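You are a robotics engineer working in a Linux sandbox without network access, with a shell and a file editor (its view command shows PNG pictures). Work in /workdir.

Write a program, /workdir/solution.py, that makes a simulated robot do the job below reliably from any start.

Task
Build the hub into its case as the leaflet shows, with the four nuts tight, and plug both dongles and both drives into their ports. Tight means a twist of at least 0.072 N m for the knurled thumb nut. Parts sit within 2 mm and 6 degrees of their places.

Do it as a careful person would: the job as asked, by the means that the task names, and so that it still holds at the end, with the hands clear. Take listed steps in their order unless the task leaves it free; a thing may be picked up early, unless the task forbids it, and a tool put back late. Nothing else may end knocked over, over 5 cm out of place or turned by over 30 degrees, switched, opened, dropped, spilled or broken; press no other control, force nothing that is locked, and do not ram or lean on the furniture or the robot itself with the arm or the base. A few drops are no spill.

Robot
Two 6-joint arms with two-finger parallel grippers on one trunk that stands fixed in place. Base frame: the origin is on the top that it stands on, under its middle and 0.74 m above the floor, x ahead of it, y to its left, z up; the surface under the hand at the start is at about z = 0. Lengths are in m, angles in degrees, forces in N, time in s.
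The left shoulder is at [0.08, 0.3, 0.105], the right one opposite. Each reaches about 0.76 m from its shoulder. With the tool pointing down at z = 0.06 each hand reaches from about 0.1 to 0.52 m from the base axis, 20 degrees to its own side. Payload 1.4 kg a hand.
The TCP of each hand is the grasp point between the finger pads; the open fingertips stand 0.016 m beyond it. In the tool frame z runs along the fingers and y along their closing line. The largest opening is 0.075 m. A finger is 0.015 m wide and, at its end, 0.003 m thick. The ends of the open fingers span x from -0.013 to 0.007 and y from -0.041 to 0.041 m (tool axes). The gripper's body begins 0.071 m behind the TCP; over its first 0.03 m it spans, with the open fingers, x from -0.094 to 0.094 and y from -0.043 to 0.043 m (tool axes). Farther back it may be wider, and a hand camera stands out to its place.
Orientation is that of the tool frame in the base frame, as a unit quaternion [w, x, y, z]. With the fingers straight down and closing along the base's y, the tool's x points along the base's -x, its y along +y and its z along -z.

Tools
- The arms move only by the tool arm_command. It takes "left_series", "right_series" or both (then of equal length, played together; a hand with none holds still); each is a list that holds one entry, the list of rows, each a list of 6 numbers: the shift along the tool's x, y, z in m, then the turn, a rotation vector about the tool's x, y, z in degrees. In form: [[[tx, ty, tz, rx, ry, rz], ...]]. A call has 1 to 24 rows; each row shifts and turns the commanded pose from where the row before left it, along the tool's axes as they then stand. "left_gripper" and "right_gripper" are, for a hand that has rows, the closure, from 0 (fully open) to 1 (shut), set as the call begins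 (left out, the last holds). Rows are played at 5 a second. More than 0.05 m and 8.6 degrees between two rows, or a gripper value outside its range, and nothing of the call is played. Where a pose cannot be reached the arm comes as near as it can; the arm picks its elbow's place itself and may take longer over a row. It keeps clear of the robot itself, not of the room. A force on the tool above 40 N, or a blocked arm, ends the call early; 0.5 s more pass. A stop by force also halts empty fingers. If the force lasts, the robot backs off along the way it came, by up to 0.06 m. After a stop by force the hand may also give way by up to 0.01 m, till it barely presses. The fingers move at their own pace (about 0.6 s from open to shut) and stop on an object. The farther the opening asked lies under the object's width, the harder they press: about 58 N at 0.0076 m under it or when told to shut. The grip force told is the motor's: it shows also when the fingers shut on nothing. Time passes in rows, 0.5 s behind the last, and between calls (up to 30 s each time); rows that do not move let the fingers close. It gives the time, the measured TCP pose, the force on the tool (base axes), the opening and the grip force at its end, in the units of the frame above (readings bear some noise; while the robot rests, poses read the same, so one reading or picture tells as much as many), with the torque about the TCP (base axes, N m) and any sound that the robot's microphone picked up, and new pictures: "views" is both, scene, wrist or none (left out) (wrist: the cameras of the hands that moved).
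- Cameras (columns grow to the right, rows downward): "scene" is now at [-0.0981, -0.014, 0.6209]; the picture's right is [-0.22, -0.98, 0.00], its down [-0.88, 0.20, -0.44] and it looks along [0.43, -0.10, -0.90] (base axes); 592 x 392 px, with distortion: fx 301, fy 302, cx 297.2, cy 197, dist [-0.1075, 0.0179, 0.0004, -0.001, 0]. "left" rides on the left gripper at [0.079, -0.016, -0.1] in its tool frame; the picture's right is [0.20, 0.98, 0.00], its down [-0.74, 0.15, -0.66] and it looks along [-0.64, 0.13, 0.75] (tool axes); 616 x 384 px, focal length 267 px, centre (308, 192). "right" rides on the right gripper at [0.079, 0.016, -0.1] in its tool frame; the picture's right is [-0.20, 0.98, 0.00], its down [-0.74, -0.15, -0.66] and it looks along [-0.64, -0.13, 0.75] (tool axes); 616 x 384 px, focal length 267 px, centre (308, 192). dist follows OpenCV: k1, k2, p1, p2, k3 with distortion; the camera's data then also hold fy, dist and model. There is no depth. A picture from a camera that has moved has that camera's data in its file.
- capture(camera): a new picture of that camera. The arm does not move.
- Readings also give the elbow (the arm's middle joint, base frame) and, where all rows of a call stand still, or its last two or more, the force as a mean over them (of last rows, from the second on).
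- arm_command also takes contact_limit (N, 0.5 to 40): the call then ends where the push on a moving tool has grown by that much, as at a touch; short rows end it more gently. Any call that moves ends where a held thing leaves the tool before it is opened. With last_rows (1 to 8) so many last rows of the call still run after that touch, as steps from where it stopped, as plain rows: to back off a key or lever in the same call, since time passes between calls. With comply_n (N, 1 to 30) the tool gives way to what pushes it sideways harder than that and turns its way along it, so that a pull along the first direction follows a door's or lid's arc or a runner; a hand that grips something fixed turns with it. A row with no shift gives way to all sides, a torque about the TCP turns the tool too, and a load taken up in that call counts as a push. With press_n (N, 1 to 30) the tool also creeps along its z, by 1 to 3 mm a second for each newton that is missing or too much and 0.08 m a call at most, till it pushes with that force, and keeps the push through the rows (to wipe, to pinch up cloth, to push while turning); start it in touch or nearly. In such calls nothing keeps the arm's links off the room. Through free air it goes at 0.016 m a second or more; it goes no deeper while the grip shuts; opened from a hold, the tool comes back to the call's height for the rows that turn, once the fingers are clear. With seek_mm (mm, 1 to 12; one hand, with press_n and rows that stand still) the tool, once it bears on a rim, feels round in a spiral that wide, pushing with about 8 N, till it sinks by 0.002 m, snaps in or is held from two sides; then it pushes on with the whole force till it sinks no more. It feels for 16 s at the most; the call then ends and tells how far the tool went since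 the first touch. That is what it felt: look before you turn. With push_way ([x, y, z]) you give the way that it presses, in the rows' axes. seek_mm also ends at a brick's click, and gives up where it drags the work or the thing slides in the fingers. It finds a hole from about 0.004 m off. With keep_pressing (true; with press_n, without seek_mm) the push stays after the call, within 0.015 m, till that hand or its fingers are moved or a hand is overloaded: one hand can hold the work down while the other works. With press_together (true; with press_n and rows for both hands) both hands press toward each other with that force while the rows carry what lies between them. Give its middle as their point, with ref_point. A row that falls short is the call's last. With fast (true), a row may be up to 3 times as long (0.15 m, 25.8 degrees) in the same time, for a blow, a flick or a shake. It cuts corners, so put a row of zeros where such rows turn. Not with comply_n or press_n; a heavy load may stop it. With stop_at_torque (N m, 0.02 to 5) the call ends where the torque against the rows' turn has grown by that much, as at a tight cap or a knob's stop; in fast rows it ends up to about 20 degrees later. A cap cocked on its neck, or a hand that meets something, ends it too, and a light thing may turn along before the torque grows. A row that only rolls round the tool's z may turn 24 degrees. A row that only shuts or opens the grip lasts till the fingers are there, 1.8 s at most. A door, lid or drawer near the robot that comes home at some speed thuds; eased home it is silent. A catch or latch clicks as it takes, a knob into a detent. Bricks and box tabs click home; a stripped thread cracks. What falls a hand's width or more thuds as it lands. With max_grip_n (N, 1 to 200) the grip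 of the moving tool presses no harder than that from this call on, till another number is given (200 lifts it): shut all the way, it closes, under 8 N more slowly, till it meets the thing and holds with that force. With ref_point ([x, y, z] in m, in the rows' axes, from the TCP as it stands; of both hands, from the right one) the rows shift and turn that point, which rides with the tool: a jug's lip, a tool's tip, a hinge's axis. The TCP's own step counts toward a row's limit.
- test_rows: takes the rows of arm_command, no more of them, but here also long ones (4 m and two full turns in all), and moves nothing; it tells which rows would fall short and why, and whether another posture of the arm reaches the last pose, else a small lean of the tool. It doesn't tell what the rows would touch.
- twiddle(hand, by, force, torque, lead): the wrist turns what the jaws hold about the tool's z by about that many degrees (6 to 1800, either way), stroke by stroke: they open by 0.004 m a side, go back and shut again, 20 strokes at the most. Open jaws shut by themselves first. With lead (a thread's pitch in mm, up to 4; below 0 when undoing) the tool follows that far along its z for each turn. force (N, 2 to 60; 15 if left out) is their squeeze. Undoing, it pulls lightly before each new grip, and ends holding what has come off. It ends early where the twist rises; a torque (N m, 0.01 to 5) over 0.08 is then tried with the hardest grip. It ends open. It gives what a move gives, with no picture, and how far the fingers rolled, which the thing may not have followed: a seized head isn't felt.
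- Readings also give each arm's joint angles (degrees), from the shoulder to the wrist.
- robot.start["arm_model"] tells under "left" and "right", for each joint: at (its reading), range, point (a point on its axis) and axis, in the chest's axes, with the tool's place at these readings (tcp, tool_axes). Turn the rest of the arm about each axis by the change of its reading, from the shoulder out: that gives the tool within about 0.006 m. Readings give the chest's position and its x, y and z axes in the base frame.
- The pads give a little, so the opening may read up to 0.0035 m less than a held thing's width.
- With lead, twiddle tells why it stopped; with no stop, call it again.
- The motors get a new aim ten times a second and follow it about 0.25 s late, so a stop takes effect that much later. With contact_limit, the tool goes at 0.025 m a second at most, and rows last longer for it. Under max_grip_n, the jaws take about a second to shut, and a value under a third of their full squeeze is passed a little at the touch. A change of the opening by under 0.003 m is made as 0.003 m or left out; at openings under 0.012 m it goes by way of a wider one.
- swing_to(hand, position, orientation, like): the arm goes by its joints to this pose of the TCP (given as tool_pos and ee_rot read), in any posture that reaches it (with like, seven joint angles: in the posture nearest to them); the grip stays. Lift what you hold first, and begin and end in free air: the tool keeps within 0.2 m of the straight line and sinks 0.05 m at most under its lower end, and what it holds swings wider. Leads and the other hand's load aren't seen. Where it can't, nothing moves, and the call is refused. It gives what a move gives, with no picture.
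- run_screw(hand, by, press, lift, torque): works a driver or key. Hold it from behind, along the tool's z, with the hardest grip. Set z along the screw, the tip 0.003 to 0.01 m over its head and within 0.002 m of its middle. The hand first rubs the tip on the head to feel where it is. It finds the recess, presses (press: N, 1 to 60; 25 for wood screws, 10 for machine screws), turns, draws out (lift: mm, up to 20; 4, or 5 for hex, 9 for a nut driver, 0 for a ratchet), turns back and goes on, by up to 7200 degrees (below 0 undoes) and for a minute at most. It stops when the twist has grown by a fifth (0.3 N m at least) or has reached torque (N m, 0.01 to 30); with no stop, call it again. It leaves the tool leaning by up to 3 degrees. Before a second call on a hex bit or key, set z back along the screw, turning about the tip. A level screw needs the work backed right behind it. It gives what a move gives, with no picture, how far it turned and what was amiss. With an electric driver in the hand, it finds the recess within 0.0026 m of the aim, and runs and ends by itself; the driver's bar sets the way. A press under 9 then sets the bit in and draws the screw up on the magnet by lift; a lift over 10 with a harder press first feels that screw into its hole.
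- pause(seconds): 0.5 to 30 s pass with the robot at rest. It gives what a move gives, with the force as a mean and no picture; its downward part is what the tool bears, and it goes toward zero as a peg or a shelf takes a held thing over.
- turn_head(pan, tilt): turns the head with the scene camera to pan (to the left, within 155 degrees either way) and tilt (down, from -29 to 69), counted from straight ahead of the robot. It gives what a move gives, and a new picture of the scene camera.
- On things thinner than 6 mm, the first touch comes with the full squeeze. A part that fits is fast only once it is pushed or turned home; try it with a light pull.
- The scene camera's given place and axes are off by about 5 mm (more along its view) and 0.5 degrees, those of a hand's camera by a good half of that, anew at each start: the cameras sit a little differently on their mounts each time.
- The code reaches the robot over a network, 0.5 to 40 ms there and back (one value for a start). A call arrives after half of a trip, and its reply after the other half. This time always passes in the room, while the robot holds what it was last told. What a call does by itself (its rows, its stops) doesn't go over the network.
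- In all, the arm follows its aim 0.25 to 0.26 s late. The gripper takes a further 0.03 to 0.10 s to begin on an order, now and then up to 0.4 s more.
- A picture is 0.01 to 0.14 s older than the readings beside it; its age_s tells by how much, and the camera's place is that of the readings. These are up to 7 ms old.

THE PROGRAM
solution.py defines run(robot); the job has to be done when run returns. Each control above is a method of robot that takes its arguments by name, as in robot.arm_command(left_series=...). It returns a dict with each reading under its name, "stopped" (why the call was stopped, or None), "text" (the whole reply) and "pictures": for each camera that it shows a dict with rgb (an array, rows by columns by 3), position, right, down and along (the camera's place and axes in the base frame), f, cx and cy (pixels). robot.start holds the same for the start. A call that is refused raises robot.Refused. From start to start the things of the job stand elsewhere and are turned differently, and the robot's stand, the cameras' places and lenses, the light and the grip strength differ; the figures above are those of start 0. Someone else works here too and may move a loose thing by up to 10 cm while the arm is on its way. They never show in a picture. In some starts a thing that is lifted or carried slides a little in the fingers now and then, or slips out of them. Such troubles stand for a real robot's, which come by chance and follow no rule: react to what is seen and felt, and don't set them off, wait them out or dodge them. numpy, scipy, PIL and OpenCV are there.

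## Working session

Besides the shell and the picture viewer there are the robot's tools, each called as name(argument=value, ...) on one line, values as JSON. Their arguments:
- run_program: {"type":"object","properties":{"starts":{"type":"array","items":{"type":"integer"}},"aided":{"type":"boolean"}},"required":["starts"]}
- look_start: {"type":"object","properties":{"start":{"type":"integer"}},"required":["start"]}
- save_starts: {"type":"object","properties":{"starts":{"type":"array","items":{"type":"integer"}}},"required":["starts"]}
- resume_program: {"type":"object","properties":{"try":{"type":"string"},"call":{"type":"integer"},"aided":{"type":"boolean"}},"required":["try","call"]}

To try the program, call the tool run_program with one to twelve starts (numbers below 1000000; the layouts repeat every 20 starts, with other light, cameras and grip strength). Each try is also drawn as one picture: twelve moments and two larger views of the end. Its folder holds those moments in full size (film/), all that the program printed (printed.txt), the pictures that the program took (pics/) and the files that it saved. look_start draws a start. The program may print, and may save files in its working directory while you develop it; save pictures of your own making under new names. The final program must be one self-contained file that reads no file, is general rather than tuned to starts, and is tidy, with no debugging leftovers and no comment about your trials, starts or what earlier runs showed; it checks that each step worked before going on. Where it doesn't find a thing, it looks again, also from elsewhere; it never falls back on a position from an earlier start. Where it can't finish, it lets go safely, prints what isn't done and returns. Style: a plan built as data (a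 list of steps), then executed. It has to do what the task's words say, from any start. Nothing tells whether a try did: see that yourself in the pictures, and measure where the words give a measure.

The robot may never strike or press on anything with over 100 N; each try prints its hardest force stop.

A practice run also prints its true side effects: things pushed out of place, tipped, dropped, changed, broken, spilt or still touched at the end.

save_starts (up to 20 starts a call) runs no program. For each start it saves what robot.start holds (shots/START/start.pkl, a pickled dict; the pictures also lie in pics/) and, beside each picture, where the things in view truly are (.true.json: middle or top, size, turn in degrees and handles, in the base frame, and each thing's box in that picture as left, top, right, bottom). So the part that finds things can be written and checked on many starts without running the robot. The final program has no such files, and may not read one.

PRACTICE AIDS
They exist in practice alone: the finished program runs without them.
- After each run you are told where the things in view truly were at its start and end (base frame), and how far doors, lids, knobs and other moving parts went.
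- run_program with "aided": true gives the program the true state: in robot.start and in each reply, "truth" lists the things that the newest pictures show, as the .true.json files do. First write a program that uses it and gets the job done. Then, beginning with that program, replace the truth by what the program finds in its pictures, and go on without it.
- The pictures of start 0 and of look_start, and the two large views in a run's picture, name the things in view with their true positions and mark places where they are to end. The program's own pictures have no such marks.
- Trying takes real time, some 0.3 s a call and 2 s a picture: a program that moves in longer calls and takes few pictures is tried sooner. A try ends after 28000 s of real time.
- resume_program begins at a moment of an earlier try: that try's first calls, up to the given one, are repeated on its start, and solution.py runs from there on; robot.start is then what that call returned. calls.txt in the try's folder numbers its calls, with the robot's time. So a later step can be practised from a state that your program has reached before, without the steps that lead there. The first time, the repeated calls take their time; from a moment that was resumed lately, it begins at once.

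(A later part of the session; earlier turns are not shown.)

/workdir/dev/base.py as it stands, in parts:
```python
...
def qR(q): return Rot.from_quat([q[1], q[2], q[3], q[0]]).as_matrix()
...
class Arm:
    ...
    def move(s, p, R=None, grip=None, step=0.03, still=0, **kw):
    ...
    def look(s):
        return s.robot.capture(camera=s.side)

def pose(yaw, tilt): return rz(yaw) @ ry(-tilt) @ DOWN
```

run_program(starts=[0], aided=true)

```text
start 0: the program ran to its end; ended at 42 s after 44 calls; force stops 0; side effects: none; picture: runs/004_start0/film.png
truly, at the start (base frame, m): soldered hub middle [0.321, 0.18, 0.028], turned -90.0 degrees; case cover middle [0.321, -0.09, 0.026], turned -90.0 degrees; knurled thumb nut middle [0.428, 0.233, 0.015], turned 5.0 degrees; knurled thumb nut middle [0.441, 0.162, 0.015], turned -59.0 degrees; short dongle middle [0.399, 0.155, 0.023], turned -90.0 degrees; long drive middle [0.387, -0.11, 0.023], turned -90.0 degrees; short dongle middle [0.399, -0.065, 0.023], turned -90.0 degrees; long drive middle [0.387, 0.2, 0.023], turned -90.0 degrees; yellow towel middle [0.311, 0.431, 0.022], its own corners [[0.363, 0.542, 0.007], [0.267, 0.53, 0.001], [0.25, 0.473, 0.009], [0.389, 0.339, 0.001]], 20% lying open; teal t-shirt middle [0.268, -0.529, 0.046], its own corners (two of the hem, then the upper outer ends) [[0.169, -0.486, 0.002], [0.201, -0.505, 0.001], [0.171, -0.569, 0.03], [0.171, -0.554, 0.004]], the middle of its top edge [0.326, -0.55, 0.078], 12% lying open; case bottom middle [0.311, 0.045, 0.043], turned -90.0 degrees; case kit board middle [0.321, 0.045, 0.015], turned -90.0 degrees; hub case leaflet middle [0.593, 0.047, 0.133], turned -91.0 degrees
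truly, at the end (base frame, m): soldered hub middle [0.321, 0.18, 0.028], turned -90.0 degrees; case cover middle [0.321, -0.09, 0.026], turned -90.0 degrees; short spacer middle [0.206, 0.15, 0.019], turned -90.0 degrees; long spacer middle [0.165, 0.123, 0.003], turned 178.0 degrees; short spacer middle [0.206, 0.186, 0.019], turned -90.0 degrees; short spacer middle [0.206, -0.06, 0.019], turned -90.0 degrees; long spacer middle [0.26, -0.014, 0.016], turned -179.0 degrees; short spacer middle [0.206, -0.096, 0.019], turned -90.0 degrees; long spacer middle [0.185, -0.108, 0.016], turned 136.0 degrees; knurled thumb nut middle [0.37, 0.03, 0.015], turned 173.0 degrees; knurled thumb nut middle [0.335, 0.091, 0.015], turned 38.0 degrees; knurled thumb nut middle [0.441, 0.162, 0.015], turned -59.0 degrees; short dongle middle [0.399, 0.155, 0.023], turned -90.0 degrees; long drive middle [0.387, -0.11, 0.023], turned -90.0 degrees; short dongle middle [0.399, -0.065, 0.023], turned -90.0 degrees; long drive middle [0.387, 0.2, 0.023], turned -90.0 degrees
0 [0.585 0.19  0.26 ] [-1.9 -1.3  0.5] [-0.1047 -0.1275 -0.0096] [-12.    2.   -8.6]
1 [0.585 0.1   0.26 ] [0.4 2.5 2.8] [-0.0831 -0.4884 -0.1059] [ 4.6 -1.1  2. ]
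UNREACHABLE [0.585, 0.01, 0.26] [ 33.0551  58.6819  -0.8366  69.4238 108.7082  13.7136]
2 [0.585 0.1   0.26 ] [0.4 2.5 2.8] [-0.0831 -0.4884 -0.1059] [ 4.6 -1.1  2. ]
UNREACHABLE [0.5549999999999999, -0.07, 0.26] [ 42.2655  60.2305  -0.8366  70.2302 115.929   19.8997]
3 [0.585 0.1   0.26 ] [0.4 2.5 2.8] [-0.0831 -0.4884 -0.1059] [ 4.6 -1.1  2. ]
4 [0.54 0.19 0.18] [-0.7 -1.3  3.1] [-0.1755 -0.3784 -0.1632] [0.7 0.3 3.5]
5 [0.54 0.1  0.18] [-0.5  0.8  1.1] [-0.1625 -0.2776 -0.4232] [-5.3  2.4 -3. ]
6 [0.54 0.01 0.18] [-1.4  1.   0.7] [-0.1975 -0.1193 -0.5726] [-7.5  5.9 -4.4]
7 [ 0.51 -0.07  0.18] [-0.7  1.   2.2] [-0.2023 -0.1722 -0.582 ] [-7.3  8.5 -3.9]
8 [0.35  0.045 0.09 ] [-1.1  2.2 -0.5] [-0.1142 -0.0983 -0.01  ] [-4.6  4.  -2.7]
9 [0.33  0.045 0.08 ] [-0.5  1.  -1.4] [ 0.4313  0.5586 -0.2245] [ 2.4 -2.5  1. ]
10 [0.33  0.045 0.08 ] [-1.2  0.1 -0.2] [ 0.2551 -0.3331  0.3184] [ 0.2 -3.4 -0.4]
11 [0.37 0.18 0.07] [-2.1 -1.1  0.1] [ 0.     -0.1146 -0.6875] [2.9 0.2 1.3]
12 [0.45 0.18 0.06] [-3.2 -1.3  0.4] [ 0.01    0.13   -0.1142] [-9.6  3.7 -2.5]
13 [0.36 0.18 0.07] [ 0.   0.2 -0.3] [ 0.2426 -0.1769 -0.0436] [-1.1 -1.9 -3.2]
14 [0.27 0.15 0.06] [-0.5  0.5  0.2] [-0.4584  0.      0.1146] [ 3.6 -1.6  0.9]
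15 [0.23 0.13 0.05] [0.  1.  0.2] [0.0811 0.2036 0.1404] [ 1.7 -2.1 -2. ]
16 [0.24 0.03 0.05] [-2.6  1.8  0.6] [ 0.1146 -0.3438 -0.573 ] [-7.4  5.7 -1.9]
17 [ 0.36 -0.09  0.07] [-2.5 -1.6  1.3] [0.2292 0.3438 0.2292] [-2.7 -1.5  1.5]
18 [ 0.33 -0.09  0.06] [-0.1  1.3 -0.4] [0.0266 0.5478 0.0414] [2.7 1.5 0.8]
19 [ 0.25 -0.06  0.06] [ 0.6 -2.   0.5] [-0.3438 -0.4584  0.2292] [-2.8 -4.2 -1.6]
```

```bash
cd /workdir && ls runs/004_start0 && cat > dev/sheet.py <<'EOF'
import sys,pickle,numpy as np,cv2
def sheet(ims,cols,out,scale=1.0,rot=True,labels=None):
    T=[]
    for i,im in enumerate(ims):
        im=np.ascontiguousarray(im[::-1,::-1] if rot else im)
        if scale!=1: im=cv2.resize(im,None,fx=scale,fy=scale,interpolation=cv2.INTER_CUBIC if scale>1 else cv2.INTER_AREA)
        if labels is not None: cv2.putText(im,str(labels[i]),(3,14),0,0.45,(255,0,255),1)
        T.append(im)
    h=max(t.shape[0] for t in T); w=max(t.shape[1] for t in T)
    W=np.zeros((h*((len(T)+cols-1)//cols),w*cols,3),np.uint8)
    for i,t in enumerate(T): W[(i//cols)*h:(i//cols)*h+t.shape[0],(i%cols)*w:(i%cols)*w+t.shape[1]]=t
    cv2.imwrite(out,W[:,:,::-1])
EOF
python3 -c "
import sys; sys.path.insert(0,'dev')
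from sheet import *
log=pickle.load(open('runs/004_start0/log.pkl','rb'))
sheet([log[i][4]['rgb'] for i in (0,1,4,5,6,7)],2,'/tmp/a.png',1.4)
"
```

```text
calls.txt
film
film.png
log.pkl
pics
printed.txt
solution.py
```

View /tmp/a.png

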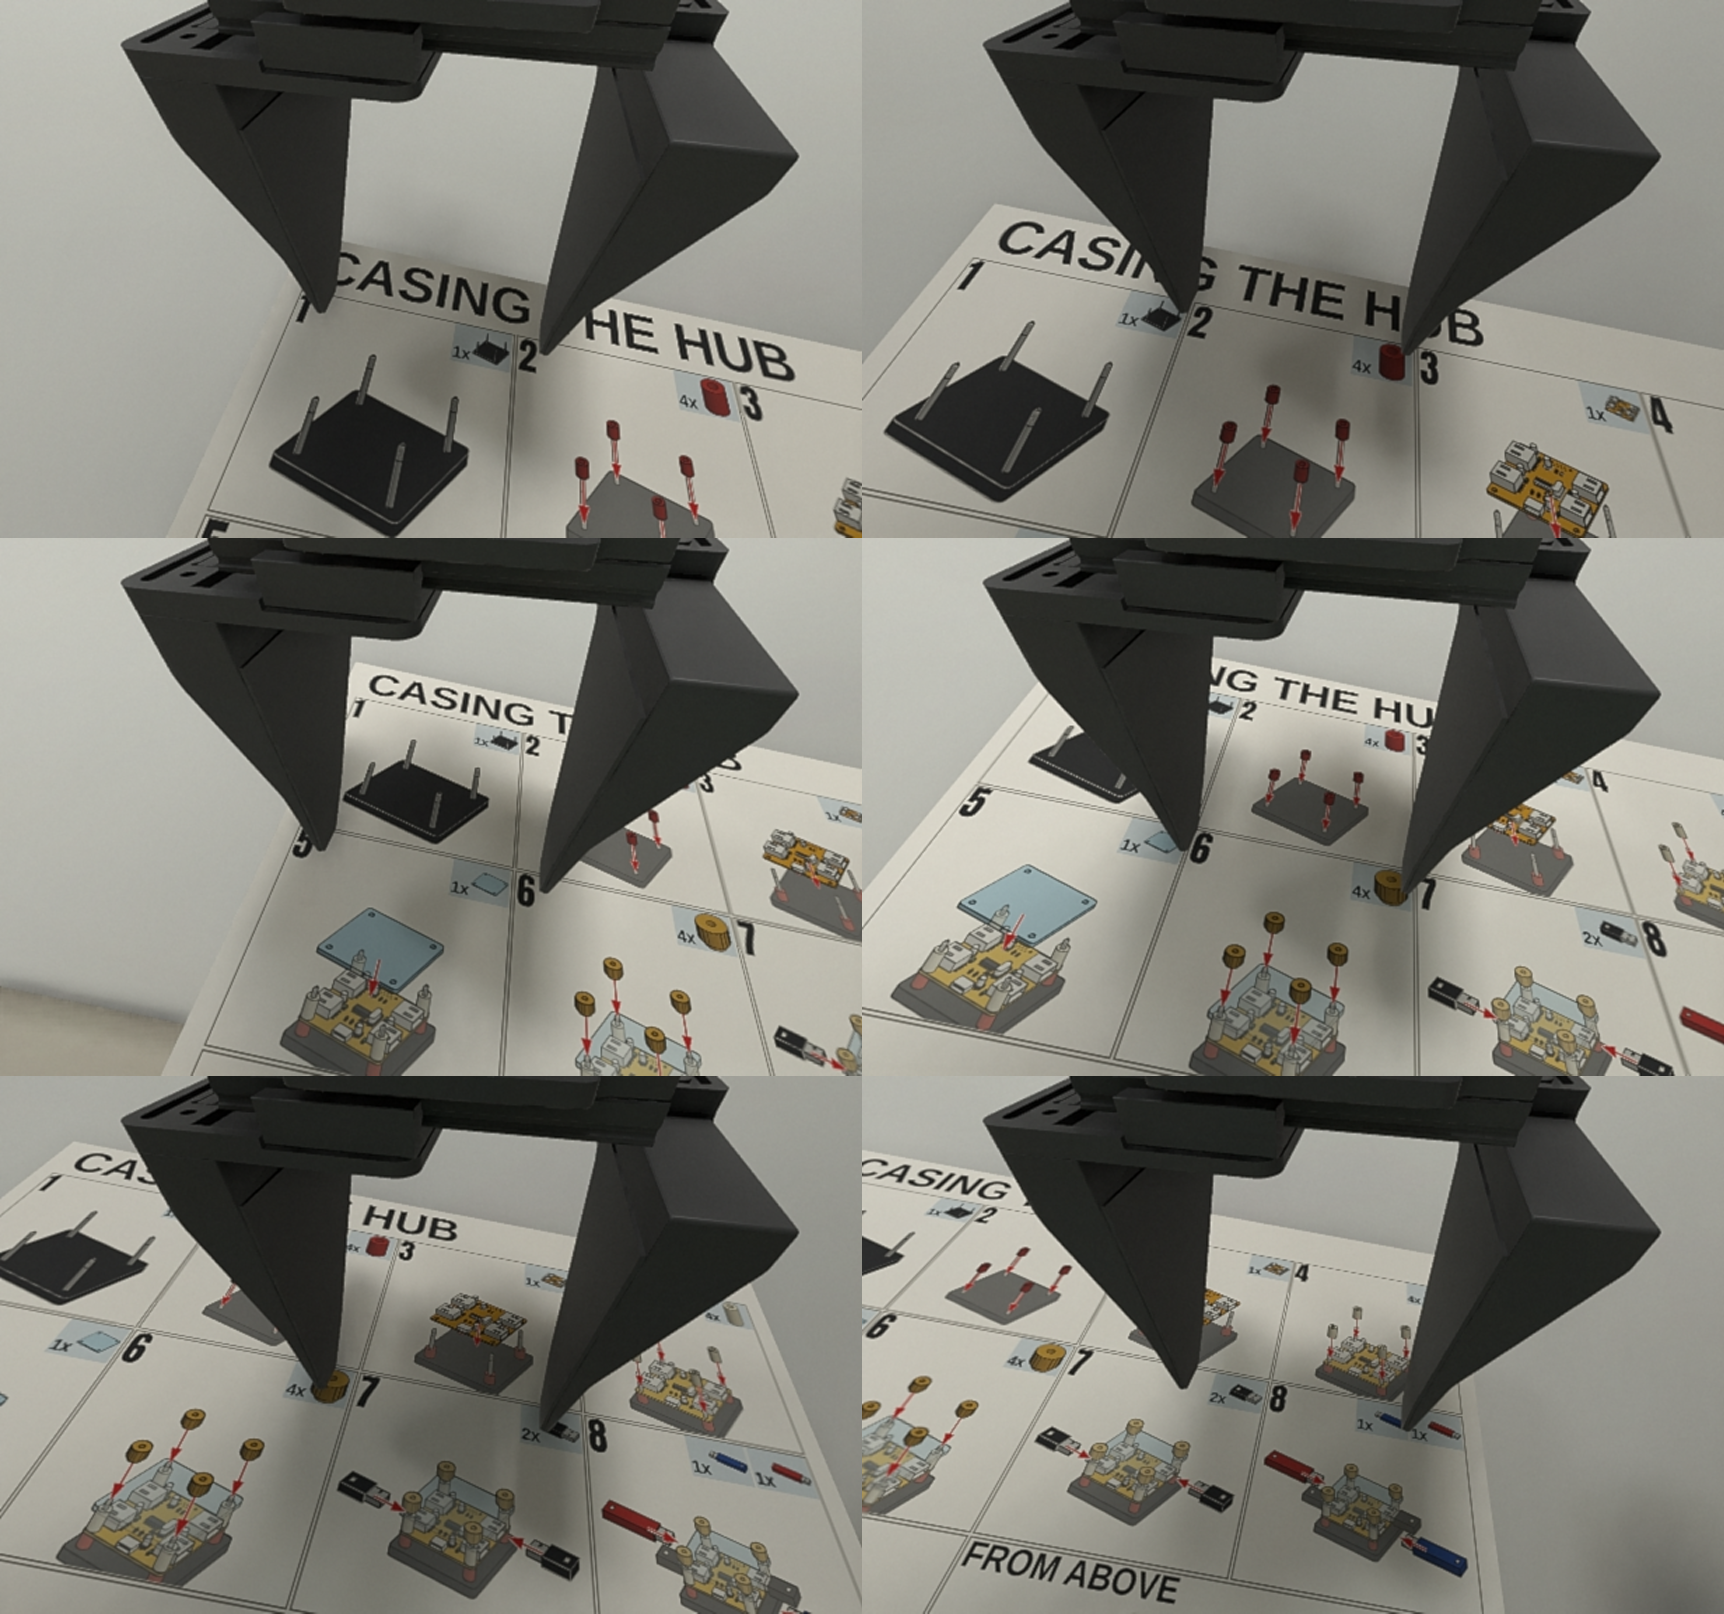

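```bash
cd /workdir && python3 -c "
import sys; sys.path.insert(0,'dev')
from sheet import *
log=pickle.load(open('runs/004_start0/log.pkl','rb'))
sheet([log[i][4]['rgb'][:290,:] for i in (8,9,10,11,12,13)],2,'/tmp/a.png',1.5)
sheet([log[i][4]['rgb'][:290,:] for i in (14,15,16,17,18,19)],2,'/tmp/b.png',1.5)
seen={}
for l in log:
    for t in l[5]: seen[(t['name'],tuple(t['centre']))]=t
for k,t in sorted(seen.items()):
    if 'spacer' in k[0]: print(t)
"
```

```text
{'name': 'long spacer', 'centre': [0.165, 0.123, 0.003], 'size': [0.008, 0.008, 0.012], 'yaw': 178.0, 'tilt': 90, 'foot_top_z': [-0.001, 0.008]}
{'name': 'long spacer', 'centre': [0.185, -0.108, 0.016], 'size': [0.008, 0.008, 0.012], 'yaw': 136.0, 'tilt': 0, 'foot_top_z': [0.01, 0.022]}
{'name': 'long spacer', 'centre': [0.26, -0.014, 0.016], 'size': [0.008, 0.008, 0.012], 'yaw': -179.0, 'tilt': 0, 'foot_top_z': [0.01, 0.022]}
{'name': 'short spacer', 'centre': [0.206, -0.096, 0.019], 'size': [0.008, 0.008, 0.008], 'yaw': -90.0, 'tilt': 0, 'foot_top_z': [0.015, 0.023]}
{'name': 'short spacer', 'centre': [0.206, -0.06, 0.019], 'size': [0.008, 0.008, 0.008], 'yaw': -90.0, 'tilt': 0, 'foot_top_z': [0.015, 0.023]}
{'name': 'short spacer', 'centre': [0.206, 0.15, 0.019], 'size': [0.008, 0.008, 0.008], 'yaw': -90.0, 'tilt': 0, 'foot_top_z': [0.015, 0.023]}
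{'name': 'short spacer', 'centre': [0.206, 0.186, 0.019], 'size': [0.008, 0.008, 0.008], 'yaw': -90.0, 'tilt': 0, 'foot_top_z': [0.015, 0.023]}
```

View /tmp/a.png

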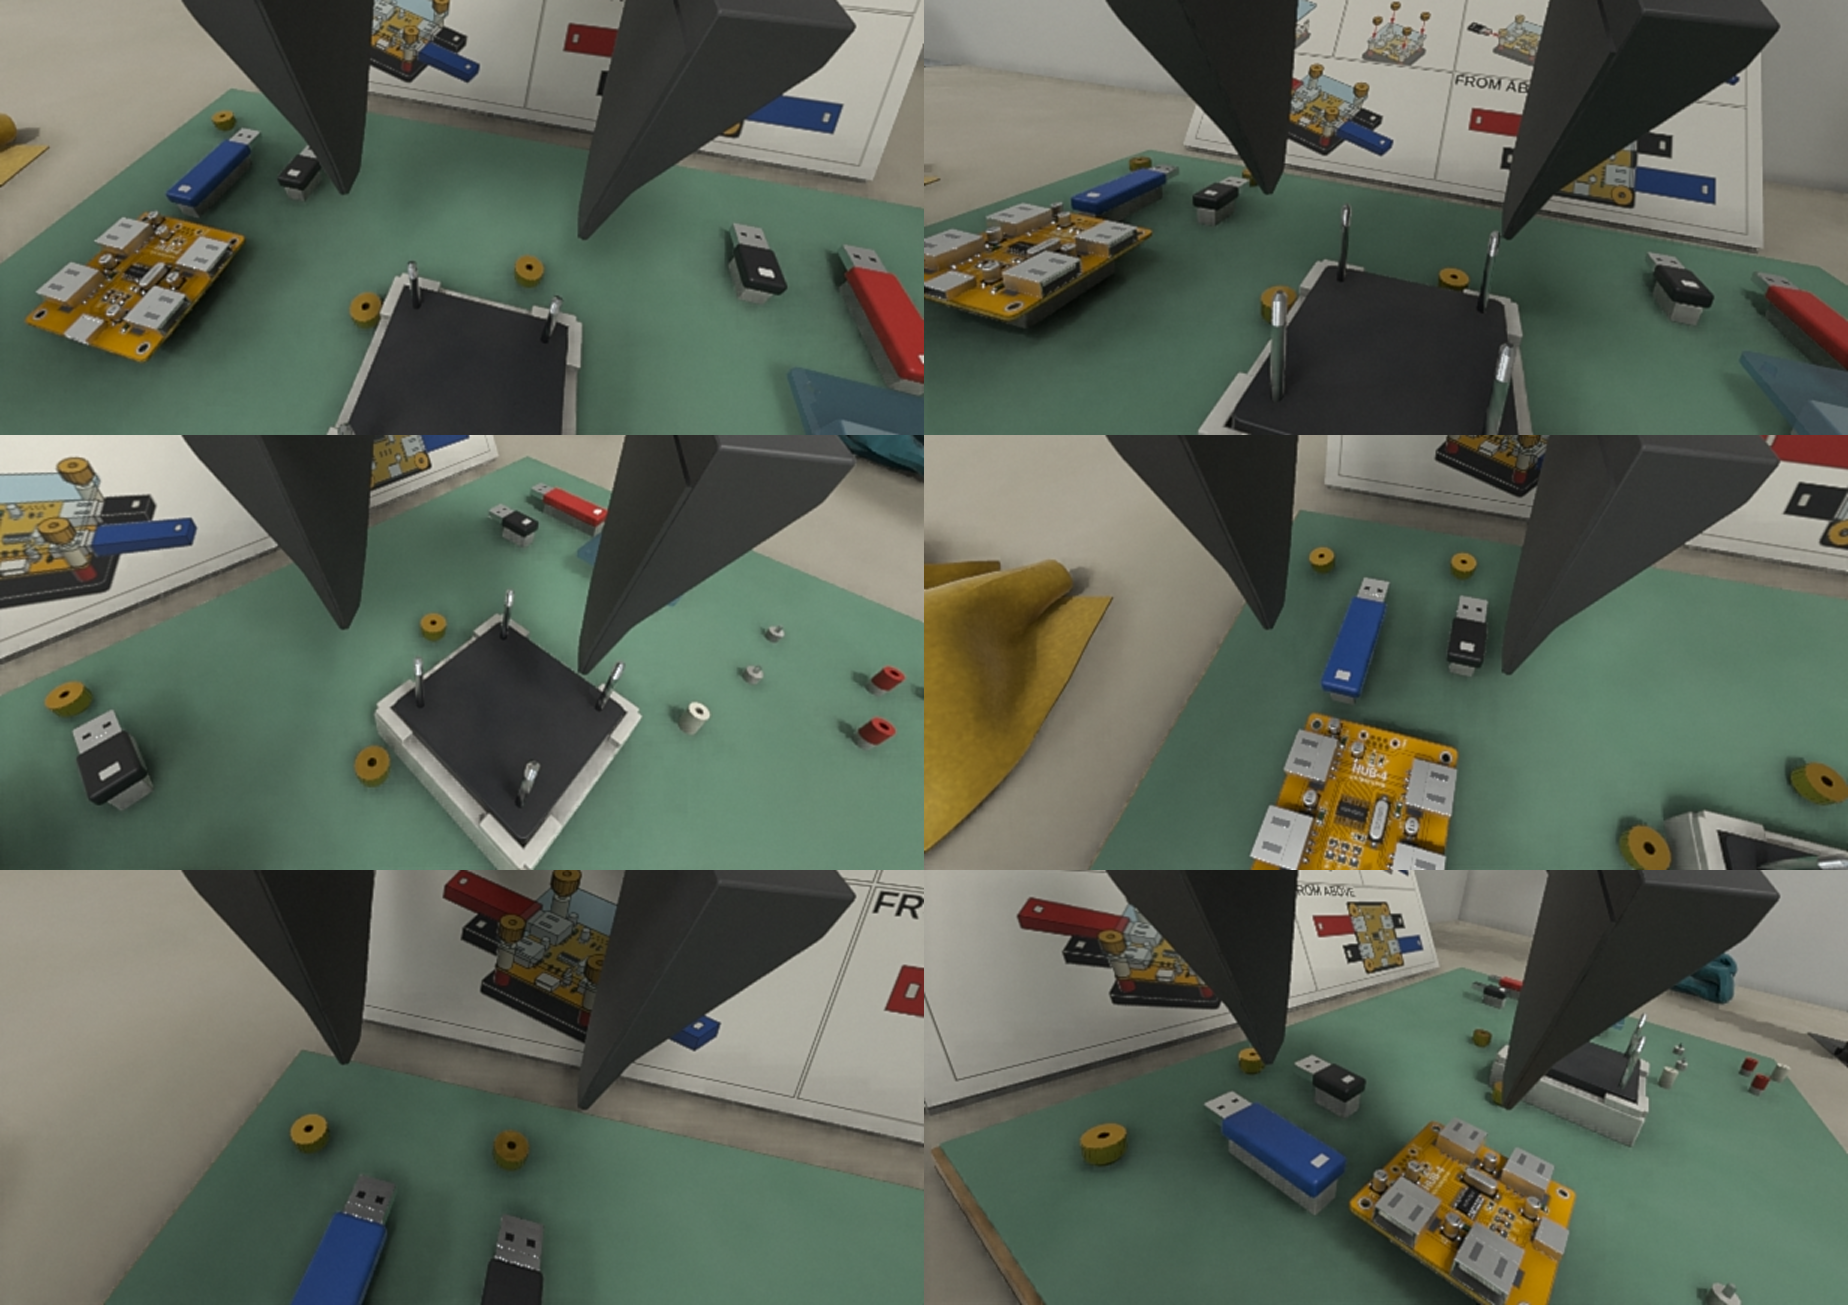

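View /tmp/b.png

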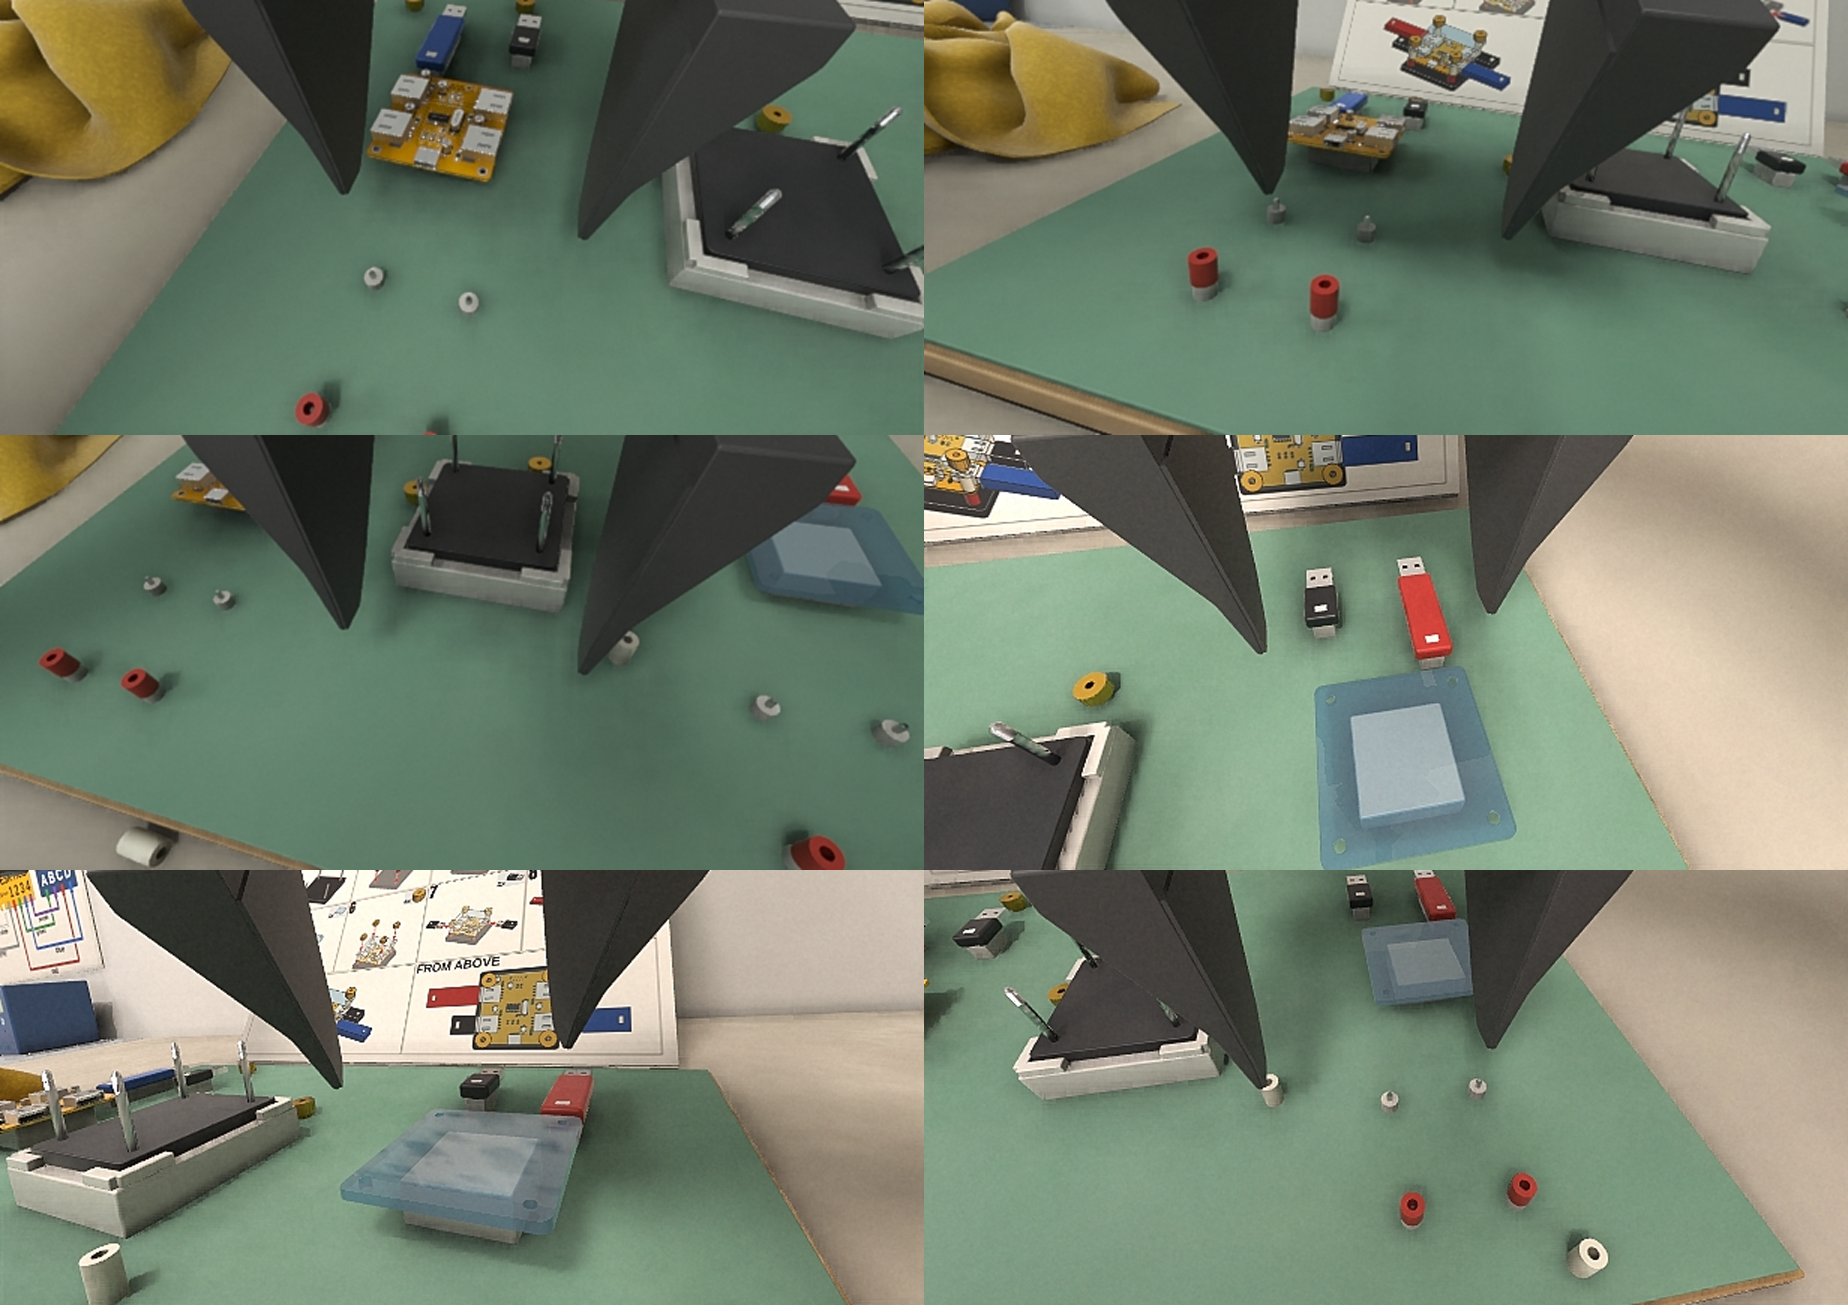

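```bash
cd /workdir && python3 - <<'EOF'
import sys; sys.path.insert(0,'dev')
from base import *
from sheet import sheet
ims=[]
for s in range(20):
    st=pickle.load(open(f'shots/{s}/start.pkl','rb'))
    o=f'{s}'
    for side in ('left','right'):
        c=st['pictures'][side]; R=qR(st[side+'_ee_rot']); p=np.array(st[side+'_tool_pos'])
        o+=f" | {np.round(R.T@(c['position']-p)*1000,1)} {np.round(R.T@c['along'],2)} f{c['f']} {c['cx']} {c['cy']} {c['rgb'].shape[:2]} {'dist' in c}"
    c=st['pictures']['scene']
    if s<6: print(o, c['position'], c['f'], c['rgb'].shape, st['left_tool_pos'], st['chest position'])
    else: print(s, [ (st['pictures'][k]['f'], 'dist' in st['pictures'][k]) for k in ('left','right','scene')], c['position'])
    if s>=10: ims.append(c['rgb'][0:300,60:480])
sheet(ims,4,'/tmp/a.png',1.0,rot=False,labels=range(10,20))
EOF
cat dev/base.py > solution.py && cat >> solution.py <<'EOF'
def run(robot):
    L = Arm(robot, 'left'); Rr = Arm(robot, 'right')
    log = []
    def snap(A):
        r = A.look(); log.append((A.side, A.p, A.R, A.q, r['pictures'][A.side], {k: v for k, v in r.items() if k not in ('pictures', 'text')}))
    L.move([0.42, 0.3, 0.2], pose(0, 45)); L.move([0.45, 0.3, 0.3], pose(0, 80))
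    Rr.move([0.42, -0.3, 0.2], pose(0, 45)); Rr.move([0.45, -0.3, 0.3], pose(0, 80))
    for g in (0, 0.25, 0.5, 0.75, 0.85, 1.0):
        for A in (L, Rr):
            A.move(A.cp, grip=g, still=4); snap(A)
    L.move([0.35, 0.1, 0.25], pose(-30, 40), grip=0); L.move([0.3, 0.0, 0.13], pose(-20, 0), grip=1.0)
    Rr.move([0.3, -0.2, 0.25], pose(30, 50), grip=0)
    Rr.move([0.3, -0.10, 0.2], pose(75, 40)); snap(Rr)
    Rr.move([0.3, -0.07, 0.17], pose(75, 40)); snap(Rr)
    L.move(L.cp, pose(-90, 0)); snap(Rr)
    L.move(L.cp, grip=0.85, still=4); snap(Rr)
    L.move(L.cp, pose(-45, 0), grip=0.6); snap(Rr)
    L.move(L.cp, pose(15, 0), grip=1.0); snap(Rr)
    pickle.dump(log, open('log.pkl', 'wb'))
EOF
```

```text
0 | [  79.7  -16.  -100.3] [-0.64  0.13  0.75] f266.6 308.0 192.0 (384, 616) False | [  78.7   16.9 -100.3] [-0.64 -0.13  0.75] f266.6 308.0 192.0 (384, 616) False [-0.0981 -0.014   0.6209] 301.0 (392, 592, 3) [0.3981, 0.2962, 0.1114] [-0.0, -0.0002, 0.1051]
1 | [  78.9  -17.  -100.6] [-0.64  0.13  0.75] f266.6 308.0 192.0 (384, 616) False | [  79.3   16.  -100.5] [-0.64 -0.13  0.75] f266.6 308.0 192.0 (384, 616) False [-0.0814 -0.0037  0.6375] 275.0 (392, 592, 3) [0.3962, 0.2965, 0.1029] [-0.0001, -0.0001, 0.1051]
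2 | [  79.4  -16.1 -100.1] [-0.64  0.13  0.75] f266.6 308.0 192.0 (384, 616) False | [  78.9   16.6 -100.6] [-0.64 -0.13  0.76] f266.6 308.0 192.0 (384, 616) False [-0.0908 -0.0097  0.6269] 309.6 (392, 592, 3) [0.3934, 0.2966, 0.111] [-0.0001, 0.0001, 0.1051]
3 | [  79.2  -15.7 -100.5] [-0.64  0.14  0.75] f266.6 308.0 192.0 (384, 616) False | [  78.3   17.4 -100.6] [-0.64 -0.13  0.75] f266.6 308.0 192.0 (384, 616) False [-0.0946 -0.0252  0.6273] 305.0 (392, 592, 3) [0.3975, 0.2967, 0.1096] [-0.0001, -0.0, 0.1051]
4 | [  78.5  -17.1 -100.7] [-0.64  0.13  0.75] f266.6 308.0 192.0 (384, 616) False | [  78.6   15.6 -100.3] [-0.64 -0.13  0.75] f266.6 308.0 192.0 (384, 616) False [-0.0875  0.0217  0.6335] 289.0 (392, 592, 3) [0.3964, 0.2969, 0.1103] [0.0001, -0.0, 0.105]
5 | [  79.6  -16.  -100.6] [-0.64  0.13  0.75] f266.6 308.0 192.0 (384, 616) False | [  78.7   17.3 -100.6] [-0.64 -0.13  0.75] f266.6 308.0 192.0 (384, 616) False [-0.0919  0.0029  0.6253] 332.2 (392, 592, 3) [0.394, 0.2966, 0.1121] [0.0003, 0.0001, 0.1051]
6 [(266.6, False), (266.6, False), (326.0, True)] [-0.0896  0.002   0.6275]
7 [(266.6, False), (266.6, False), (320.2, True)] [-0.0884 -0.018   0.6314]
8 [(266.6, False), (266.6, False), (315.3, True)] [-0.0872  0.0034  0.6303]
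9 [(266.6, False), (266.6, False), (283.7, True)] [-0.0991 -0.0126  0.6198]
10 [(266.6, False), (266.6, False), (326.1, True)] [-0.0888  0.0003  0.6283]
11 [(266.6, False), (266.6, False), (309.7, True)] [-0.087  -0.0128  0.6317]
12 [(266.6, False), (266.6, False), (306.3, True)] [-0.1018  0.0088  0.6172]
13 [(266.6, False), (266.6, False), (348.9, True)] [-0.0982 -0.0211  0.6225]
14 [(266.6, False), (266.6, False), (294.5, True)] [-0.0848  0.0064  0.6332]
15 [(266.6, False), (266.6, False), (347.1, True)] [-0.0967 -0.0081  0.6212]
16 [(266.6, False), (266.6, False), (304.1, True)] [-0.0918 -0.0016  0.6253]
17 [(266.6, False), (266.6, False), (302.4, True)] [-0.0864 -0.003   0.6311]
18 [(266.6, False), (266.6, False), (345.2, True)] [-0.0949  0.0094  0.6229]
19 [(266.6, False), (266.6, False), (341.9, True)] [-0.1009  0.0324  0.6246]
```

View /tmp/a.png

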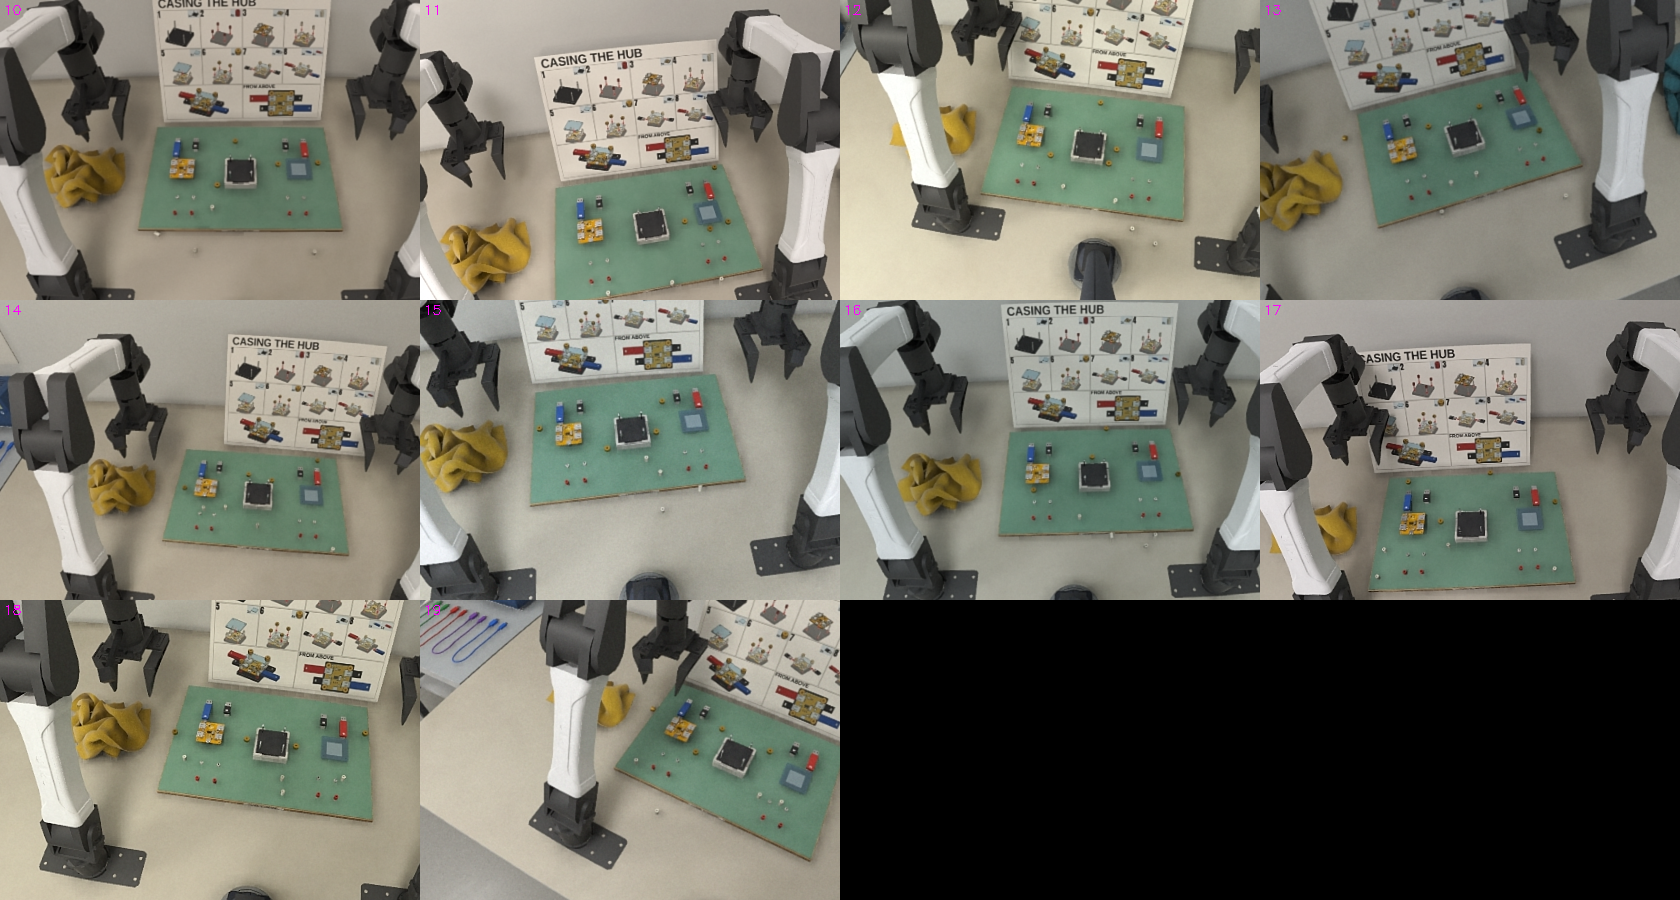

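run_program(starts=[0], aided=true)

```text
start 0: the program ran to its end; ended at 37 s after 39 calls; force stops 0; side effects: none; picture: runs/005_start0/film.png
truly, at the start (base frame, m): soldered hub middle [0.321, 0.18, 0.028], turned -90.0 degrees; case cover middle [0.321, -0.09, 0.026], turned -90.0 degrees; knurled thumb nut middle [0.428, 0.233, 0.015], turned 5.0 degrees; knurled thumb nut middle [0.441, 0.162, 0.015], turned -59.0 degrees; short dongle middle [0.399, 0.155, 0.023], turned -90.0 degrees; long drive middle [0.387, -0.11, 0.023], turned -90.0 degrees; short dongle middle [0.399, -0.065, 0.023], turned -90.0 degrees; long drive middle [0.387, 0.2, 0.023], turned -90.0 degrees; yellow towel middle [0.311, 0.431, 0.022], its own corners [[0.363, 0.542, 0.007], [0.267, 0.53, 0.001], [0.25, 0.473, 0.009], [0.389, 0.339, 0.001]], 20% lying open; teal t-shirt middle [0.268, -0.529, 0.046], its own corners (two of the hem, then the upper outer ends) [[0.169, -0.486, 0.002], [0.201, -0.505, 0.001], [0.171, -0.569, 0.03], [0.171, -0.554, 0.004]], the middle of its top edge [0.326, -0.55, 0.078], 12% lying open; case bottom middle [0.311, 0.045, 0.043], turned -90.0 degrees; case kit board middle [0.321, 0.045, 0.015], turned -90.0 degrees; hub case leaflet middle [0.593, 0.047, 0.133], turned -91.0 degrees
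truly, at the end (base frame, m): soldered hub middle [0.321, 0.18, 0.028], turned -90.0 degrees; case cover middle [0.321, -0.09, 0.026], turned -90.0 degrees; short spacer middle [0.206, 0.15, 0.019], turned -90.0 degrees; long spacer middle [0.165, 0.123, 0.003], turned 178.0 degrees; short spacer middle [0.206, 0.186, 0.019], turned -90.0 degrees; knurled thumb nut middle [0.37, 0.03, 0.015], turned 173.0 degrees; knurled thumb nut middle [0.428, 0.233, 0.015], turned 5.0 degrees; knurled thumb nut middle [0.441, 0.162, 0.015], turned -59.0 degrees; short dongle middle [0.399, 0.155, 0.023], turned -90.0 degrees; long drive middle [0.387, 0.2, 0.023], turned -90.0 degrees; case bottom middle [0.311, 0.045, 0.043], turned -90.0 degrees; case kit board middle [0.321, 0.045, 0.015], turned -90.0 degrees; hub case leaflet middle [0.593, 0.047, 0.133], turned -91.0 degrees; yellow towel middle [0.311, 0.431, 0.022], its own corners [[0.363, 0.542, 0.007], [0.267, 0.53, 0.001], [0.25, 0.473, 0.009], [0.389, 0.339, 0.001]], 20% lying open
UNREACHABLE [0.3, 0.0, 0.13] [48.2099 36.0448 55.8833 88.0721 90.001  28.2045]
UNREACHABLE [0.35 0.1  0.25] [ 40.0636  49.855   -0.3189 130.4642  90.001  -49.9419]
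UNREACHABLE [0.35 0.1  0.25] [ 35.7196  52.9909  -4.0708 131.0795  90.0009  -9.2858]
UNREACHABLE [0.35 0.1  0.25] [ 29.5292  51.7678  -3.7045 131.9363  90.001   44.5239]
```

```bash
cd /workdir && cat dev/base.py > solution.py && cat >> solution.py <<'EOF'
def run(robot):
    L = Arm(robot, 'left'); Rr = Arm(robot, 'right')
    log = []
    def snap(A):
        r = A.look(); log.append((A.side, A.p, A.R, A.q, r['pictures'][A.side], {k: v for k, v in r.items() if k not in ('pictures', 'text')}))
    L.move([0.26, 0.15, 0.12], pose(-20, 0)); L.move([0.23, 0.02, 0.11], pose(0, 0), grip=1.0)
    Rr.move([0.28, -0.2, 0.16], pose(30, 30), grip=0)
    Rr.move([0.25, -0.06, 0.16], pose(80, 45)); snap(Rr)
    Rr.move([0.25, -0.02, 0.15], pose(80, 45)); snap(Rr)
    L.move(L.cp, pose(-45, 0), grip=0.8); snap(Rr)
    L.move(L.cp, pose(-90, 0), grip=1.0); snap(Rr)
    L.move(L.cp, grip=0.85, still=4); snap(Rr)
    L.move(L.cp, pose(-120, 0), grip=0.6); snap(Rr)
    pickle.dump(log, open('log.pkl', 'wb'))
EOF
```

```text
(no output)
```

run_program(starts=[0])

```text
start 0: the program ran to its end; ended at 13 s after 15 calls; force stops 0; side effects: none; picture: runs/006_start0/film.png
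truly, at the start (base frame, m): soldered hub middle [0.321, 0.18, 0.028], turned -90.0 degrees; case cover middle [0.321, -0.09, 0.026], turned -90.0 degrees; knurled thumb nut middle [0.428, 0.233, 0.015], turned 5.0 degrees; knurled thumb nut middle [0.441, 0.162, 0.015], turned -59.0 degrees; short dongle middle [0.399, 0.155, 0.023], turned -90.0 degrees; long drive middle [0.387, -0.11, 0.023], turned -90.0 degrees; short dongle middle [0.399, -0.065, 0.023], turned -90.0 degrees; long drive middle [0.387, 0.2, 0.023], turned -90.0 degrees; yellow towel middle [0.311, 0.431, 0.022], its own corners [[0.363, 0.542, 0.007], [0.267, 0.53, 0.001], [0.25, 0.473, 0.009], [0.389, 0.339, 0.001]], 20% lying open; teal t-shirt middle [0.268, -0.529, 0.046], its own corners (two of the hem, then the upper outer ends) [[0.169, -0.486, 0.002], [0.201, -0.505, 0.001], [0.171, -0.569, 0.03], [0.171, -0.554, 0.004]], the middle of its top edge [0.326, -0.55, 0.078], 12% lying open; case bottom middle [0.311, 0.045, 0.043], turned -90.0 degrees; case kit board middle [0.321, 0.045, 0.015], turned -90.0 degrees; hub case leaflet middle [0.593, 0.047, 0.133], turned -91.0 degrees
truly, at the end (base frame, m): soldered hub middle [0.321, 0.18, 0.028], turned -90.0 degrees; case cover middle [0.321, -0.09, 0.026], turned -90.0 degrees; short spacer middle [0.206, 0.15, 0.019], turned -90.0 degrees; long spacer middle [0.165, 0.123, 0.003], turned 178.0 degrees; short spacer middle [0.206, 0.186, 0.019], turned -90.0 degrees; long spacer middle [0.163, 0.055, 0.006], turned 69.0 degrees; long spacer middle [0.26, -0.014, 0.016], turned -179.0 degrees; knurled thumb nut middle [0.37, 0.03, 0.015], turned 173.0 degrees; knurled thumb nut middle [0.428, 0.233, 0.015], turned 5.0 degrees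; knurled thumb nut middle [0.441, 0.162, 0.015], turned -59.0 degrees; short dongle middle [0.399, 0.155, 0.023], turned -90.0 degrees; long drive middle [0.387, -0.11, 0.023], turned -90.0 degrees; short dongle middle [0.399, -0.065, 0.023], turned -90.0 degrees; long drive middle [0.387, 0.2, 0.023], turned -90.0 degrees; case bottom middle [0.311, 0.045, 0.043], turned -90.0 degrees; case kit board middle [0.321, 0.045, 0.015], turned -90.0 degrees
STOP None ['right hand out of reach, approached as far as the arm can: row 7 (row 7: the arm would meet the other arm; short by 0.012 m and 4.0 degrees)']
STOP None ['right hand out of reach, approached as far as the arm can: row 1 (row 1: the arm would meet the other arm; short by 0.021 m and 0.0 degrees)']
STOP None ['left hand out of reach, approached as far as the arm can: row 1 (row 1: the arm would meet the other arm; short by 0.0 m and 5.0 degrees)']
STOP None ['left hand out of reach, approached as far as the arm can: row 1 (row 1: the arm would meet the other arm; short by 0.0 m and 6.0 degrees)']
STOP None ['left hand out of reach, approached as far as the arm can: row 1 (row 1: the arm would meet the other arm; short by 0.0 m and 6.0 degrees)']
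```

```bash
cd /workdir && python3 -c "
import sys; sys.path.insert(0,'dev')
from sheet import *
log=pickle.load(open('runs/006_start0/log.pkl','rb'))
sheet([log[i][4]['rgb'][:300,100:516] for i in range(6)],3,'/tmp/a.png',1.4)
log=pickle.load(open('runs/005_start0/log.pkl','rb'))
sheet([log[i][4]['rgb'] for i in (0,4,8,10,1,11)],3,'/tmp/b.png',0.9,labels=[log[i][5][log[i][0]+'_grip_width'] for i in (0,4,8,10,1,11)])
"
```

```text
Traceback (most recent call last):
  File "<string>", line 7, in <module>
    sheet([log[i][4]['rgb'] for i in (0,4,8,10,1,11)],3,'/tmp/b.png',0.9,labels=[log[i][5][log[i][0]+'_grip_width'] for i in (0,4,8,10,1,11)])
                                                                                 ~~~~~~~~~^^^^^^^^^^^^^^^^^^^^^^^^^
KeyError: 'left_grip_width'
```

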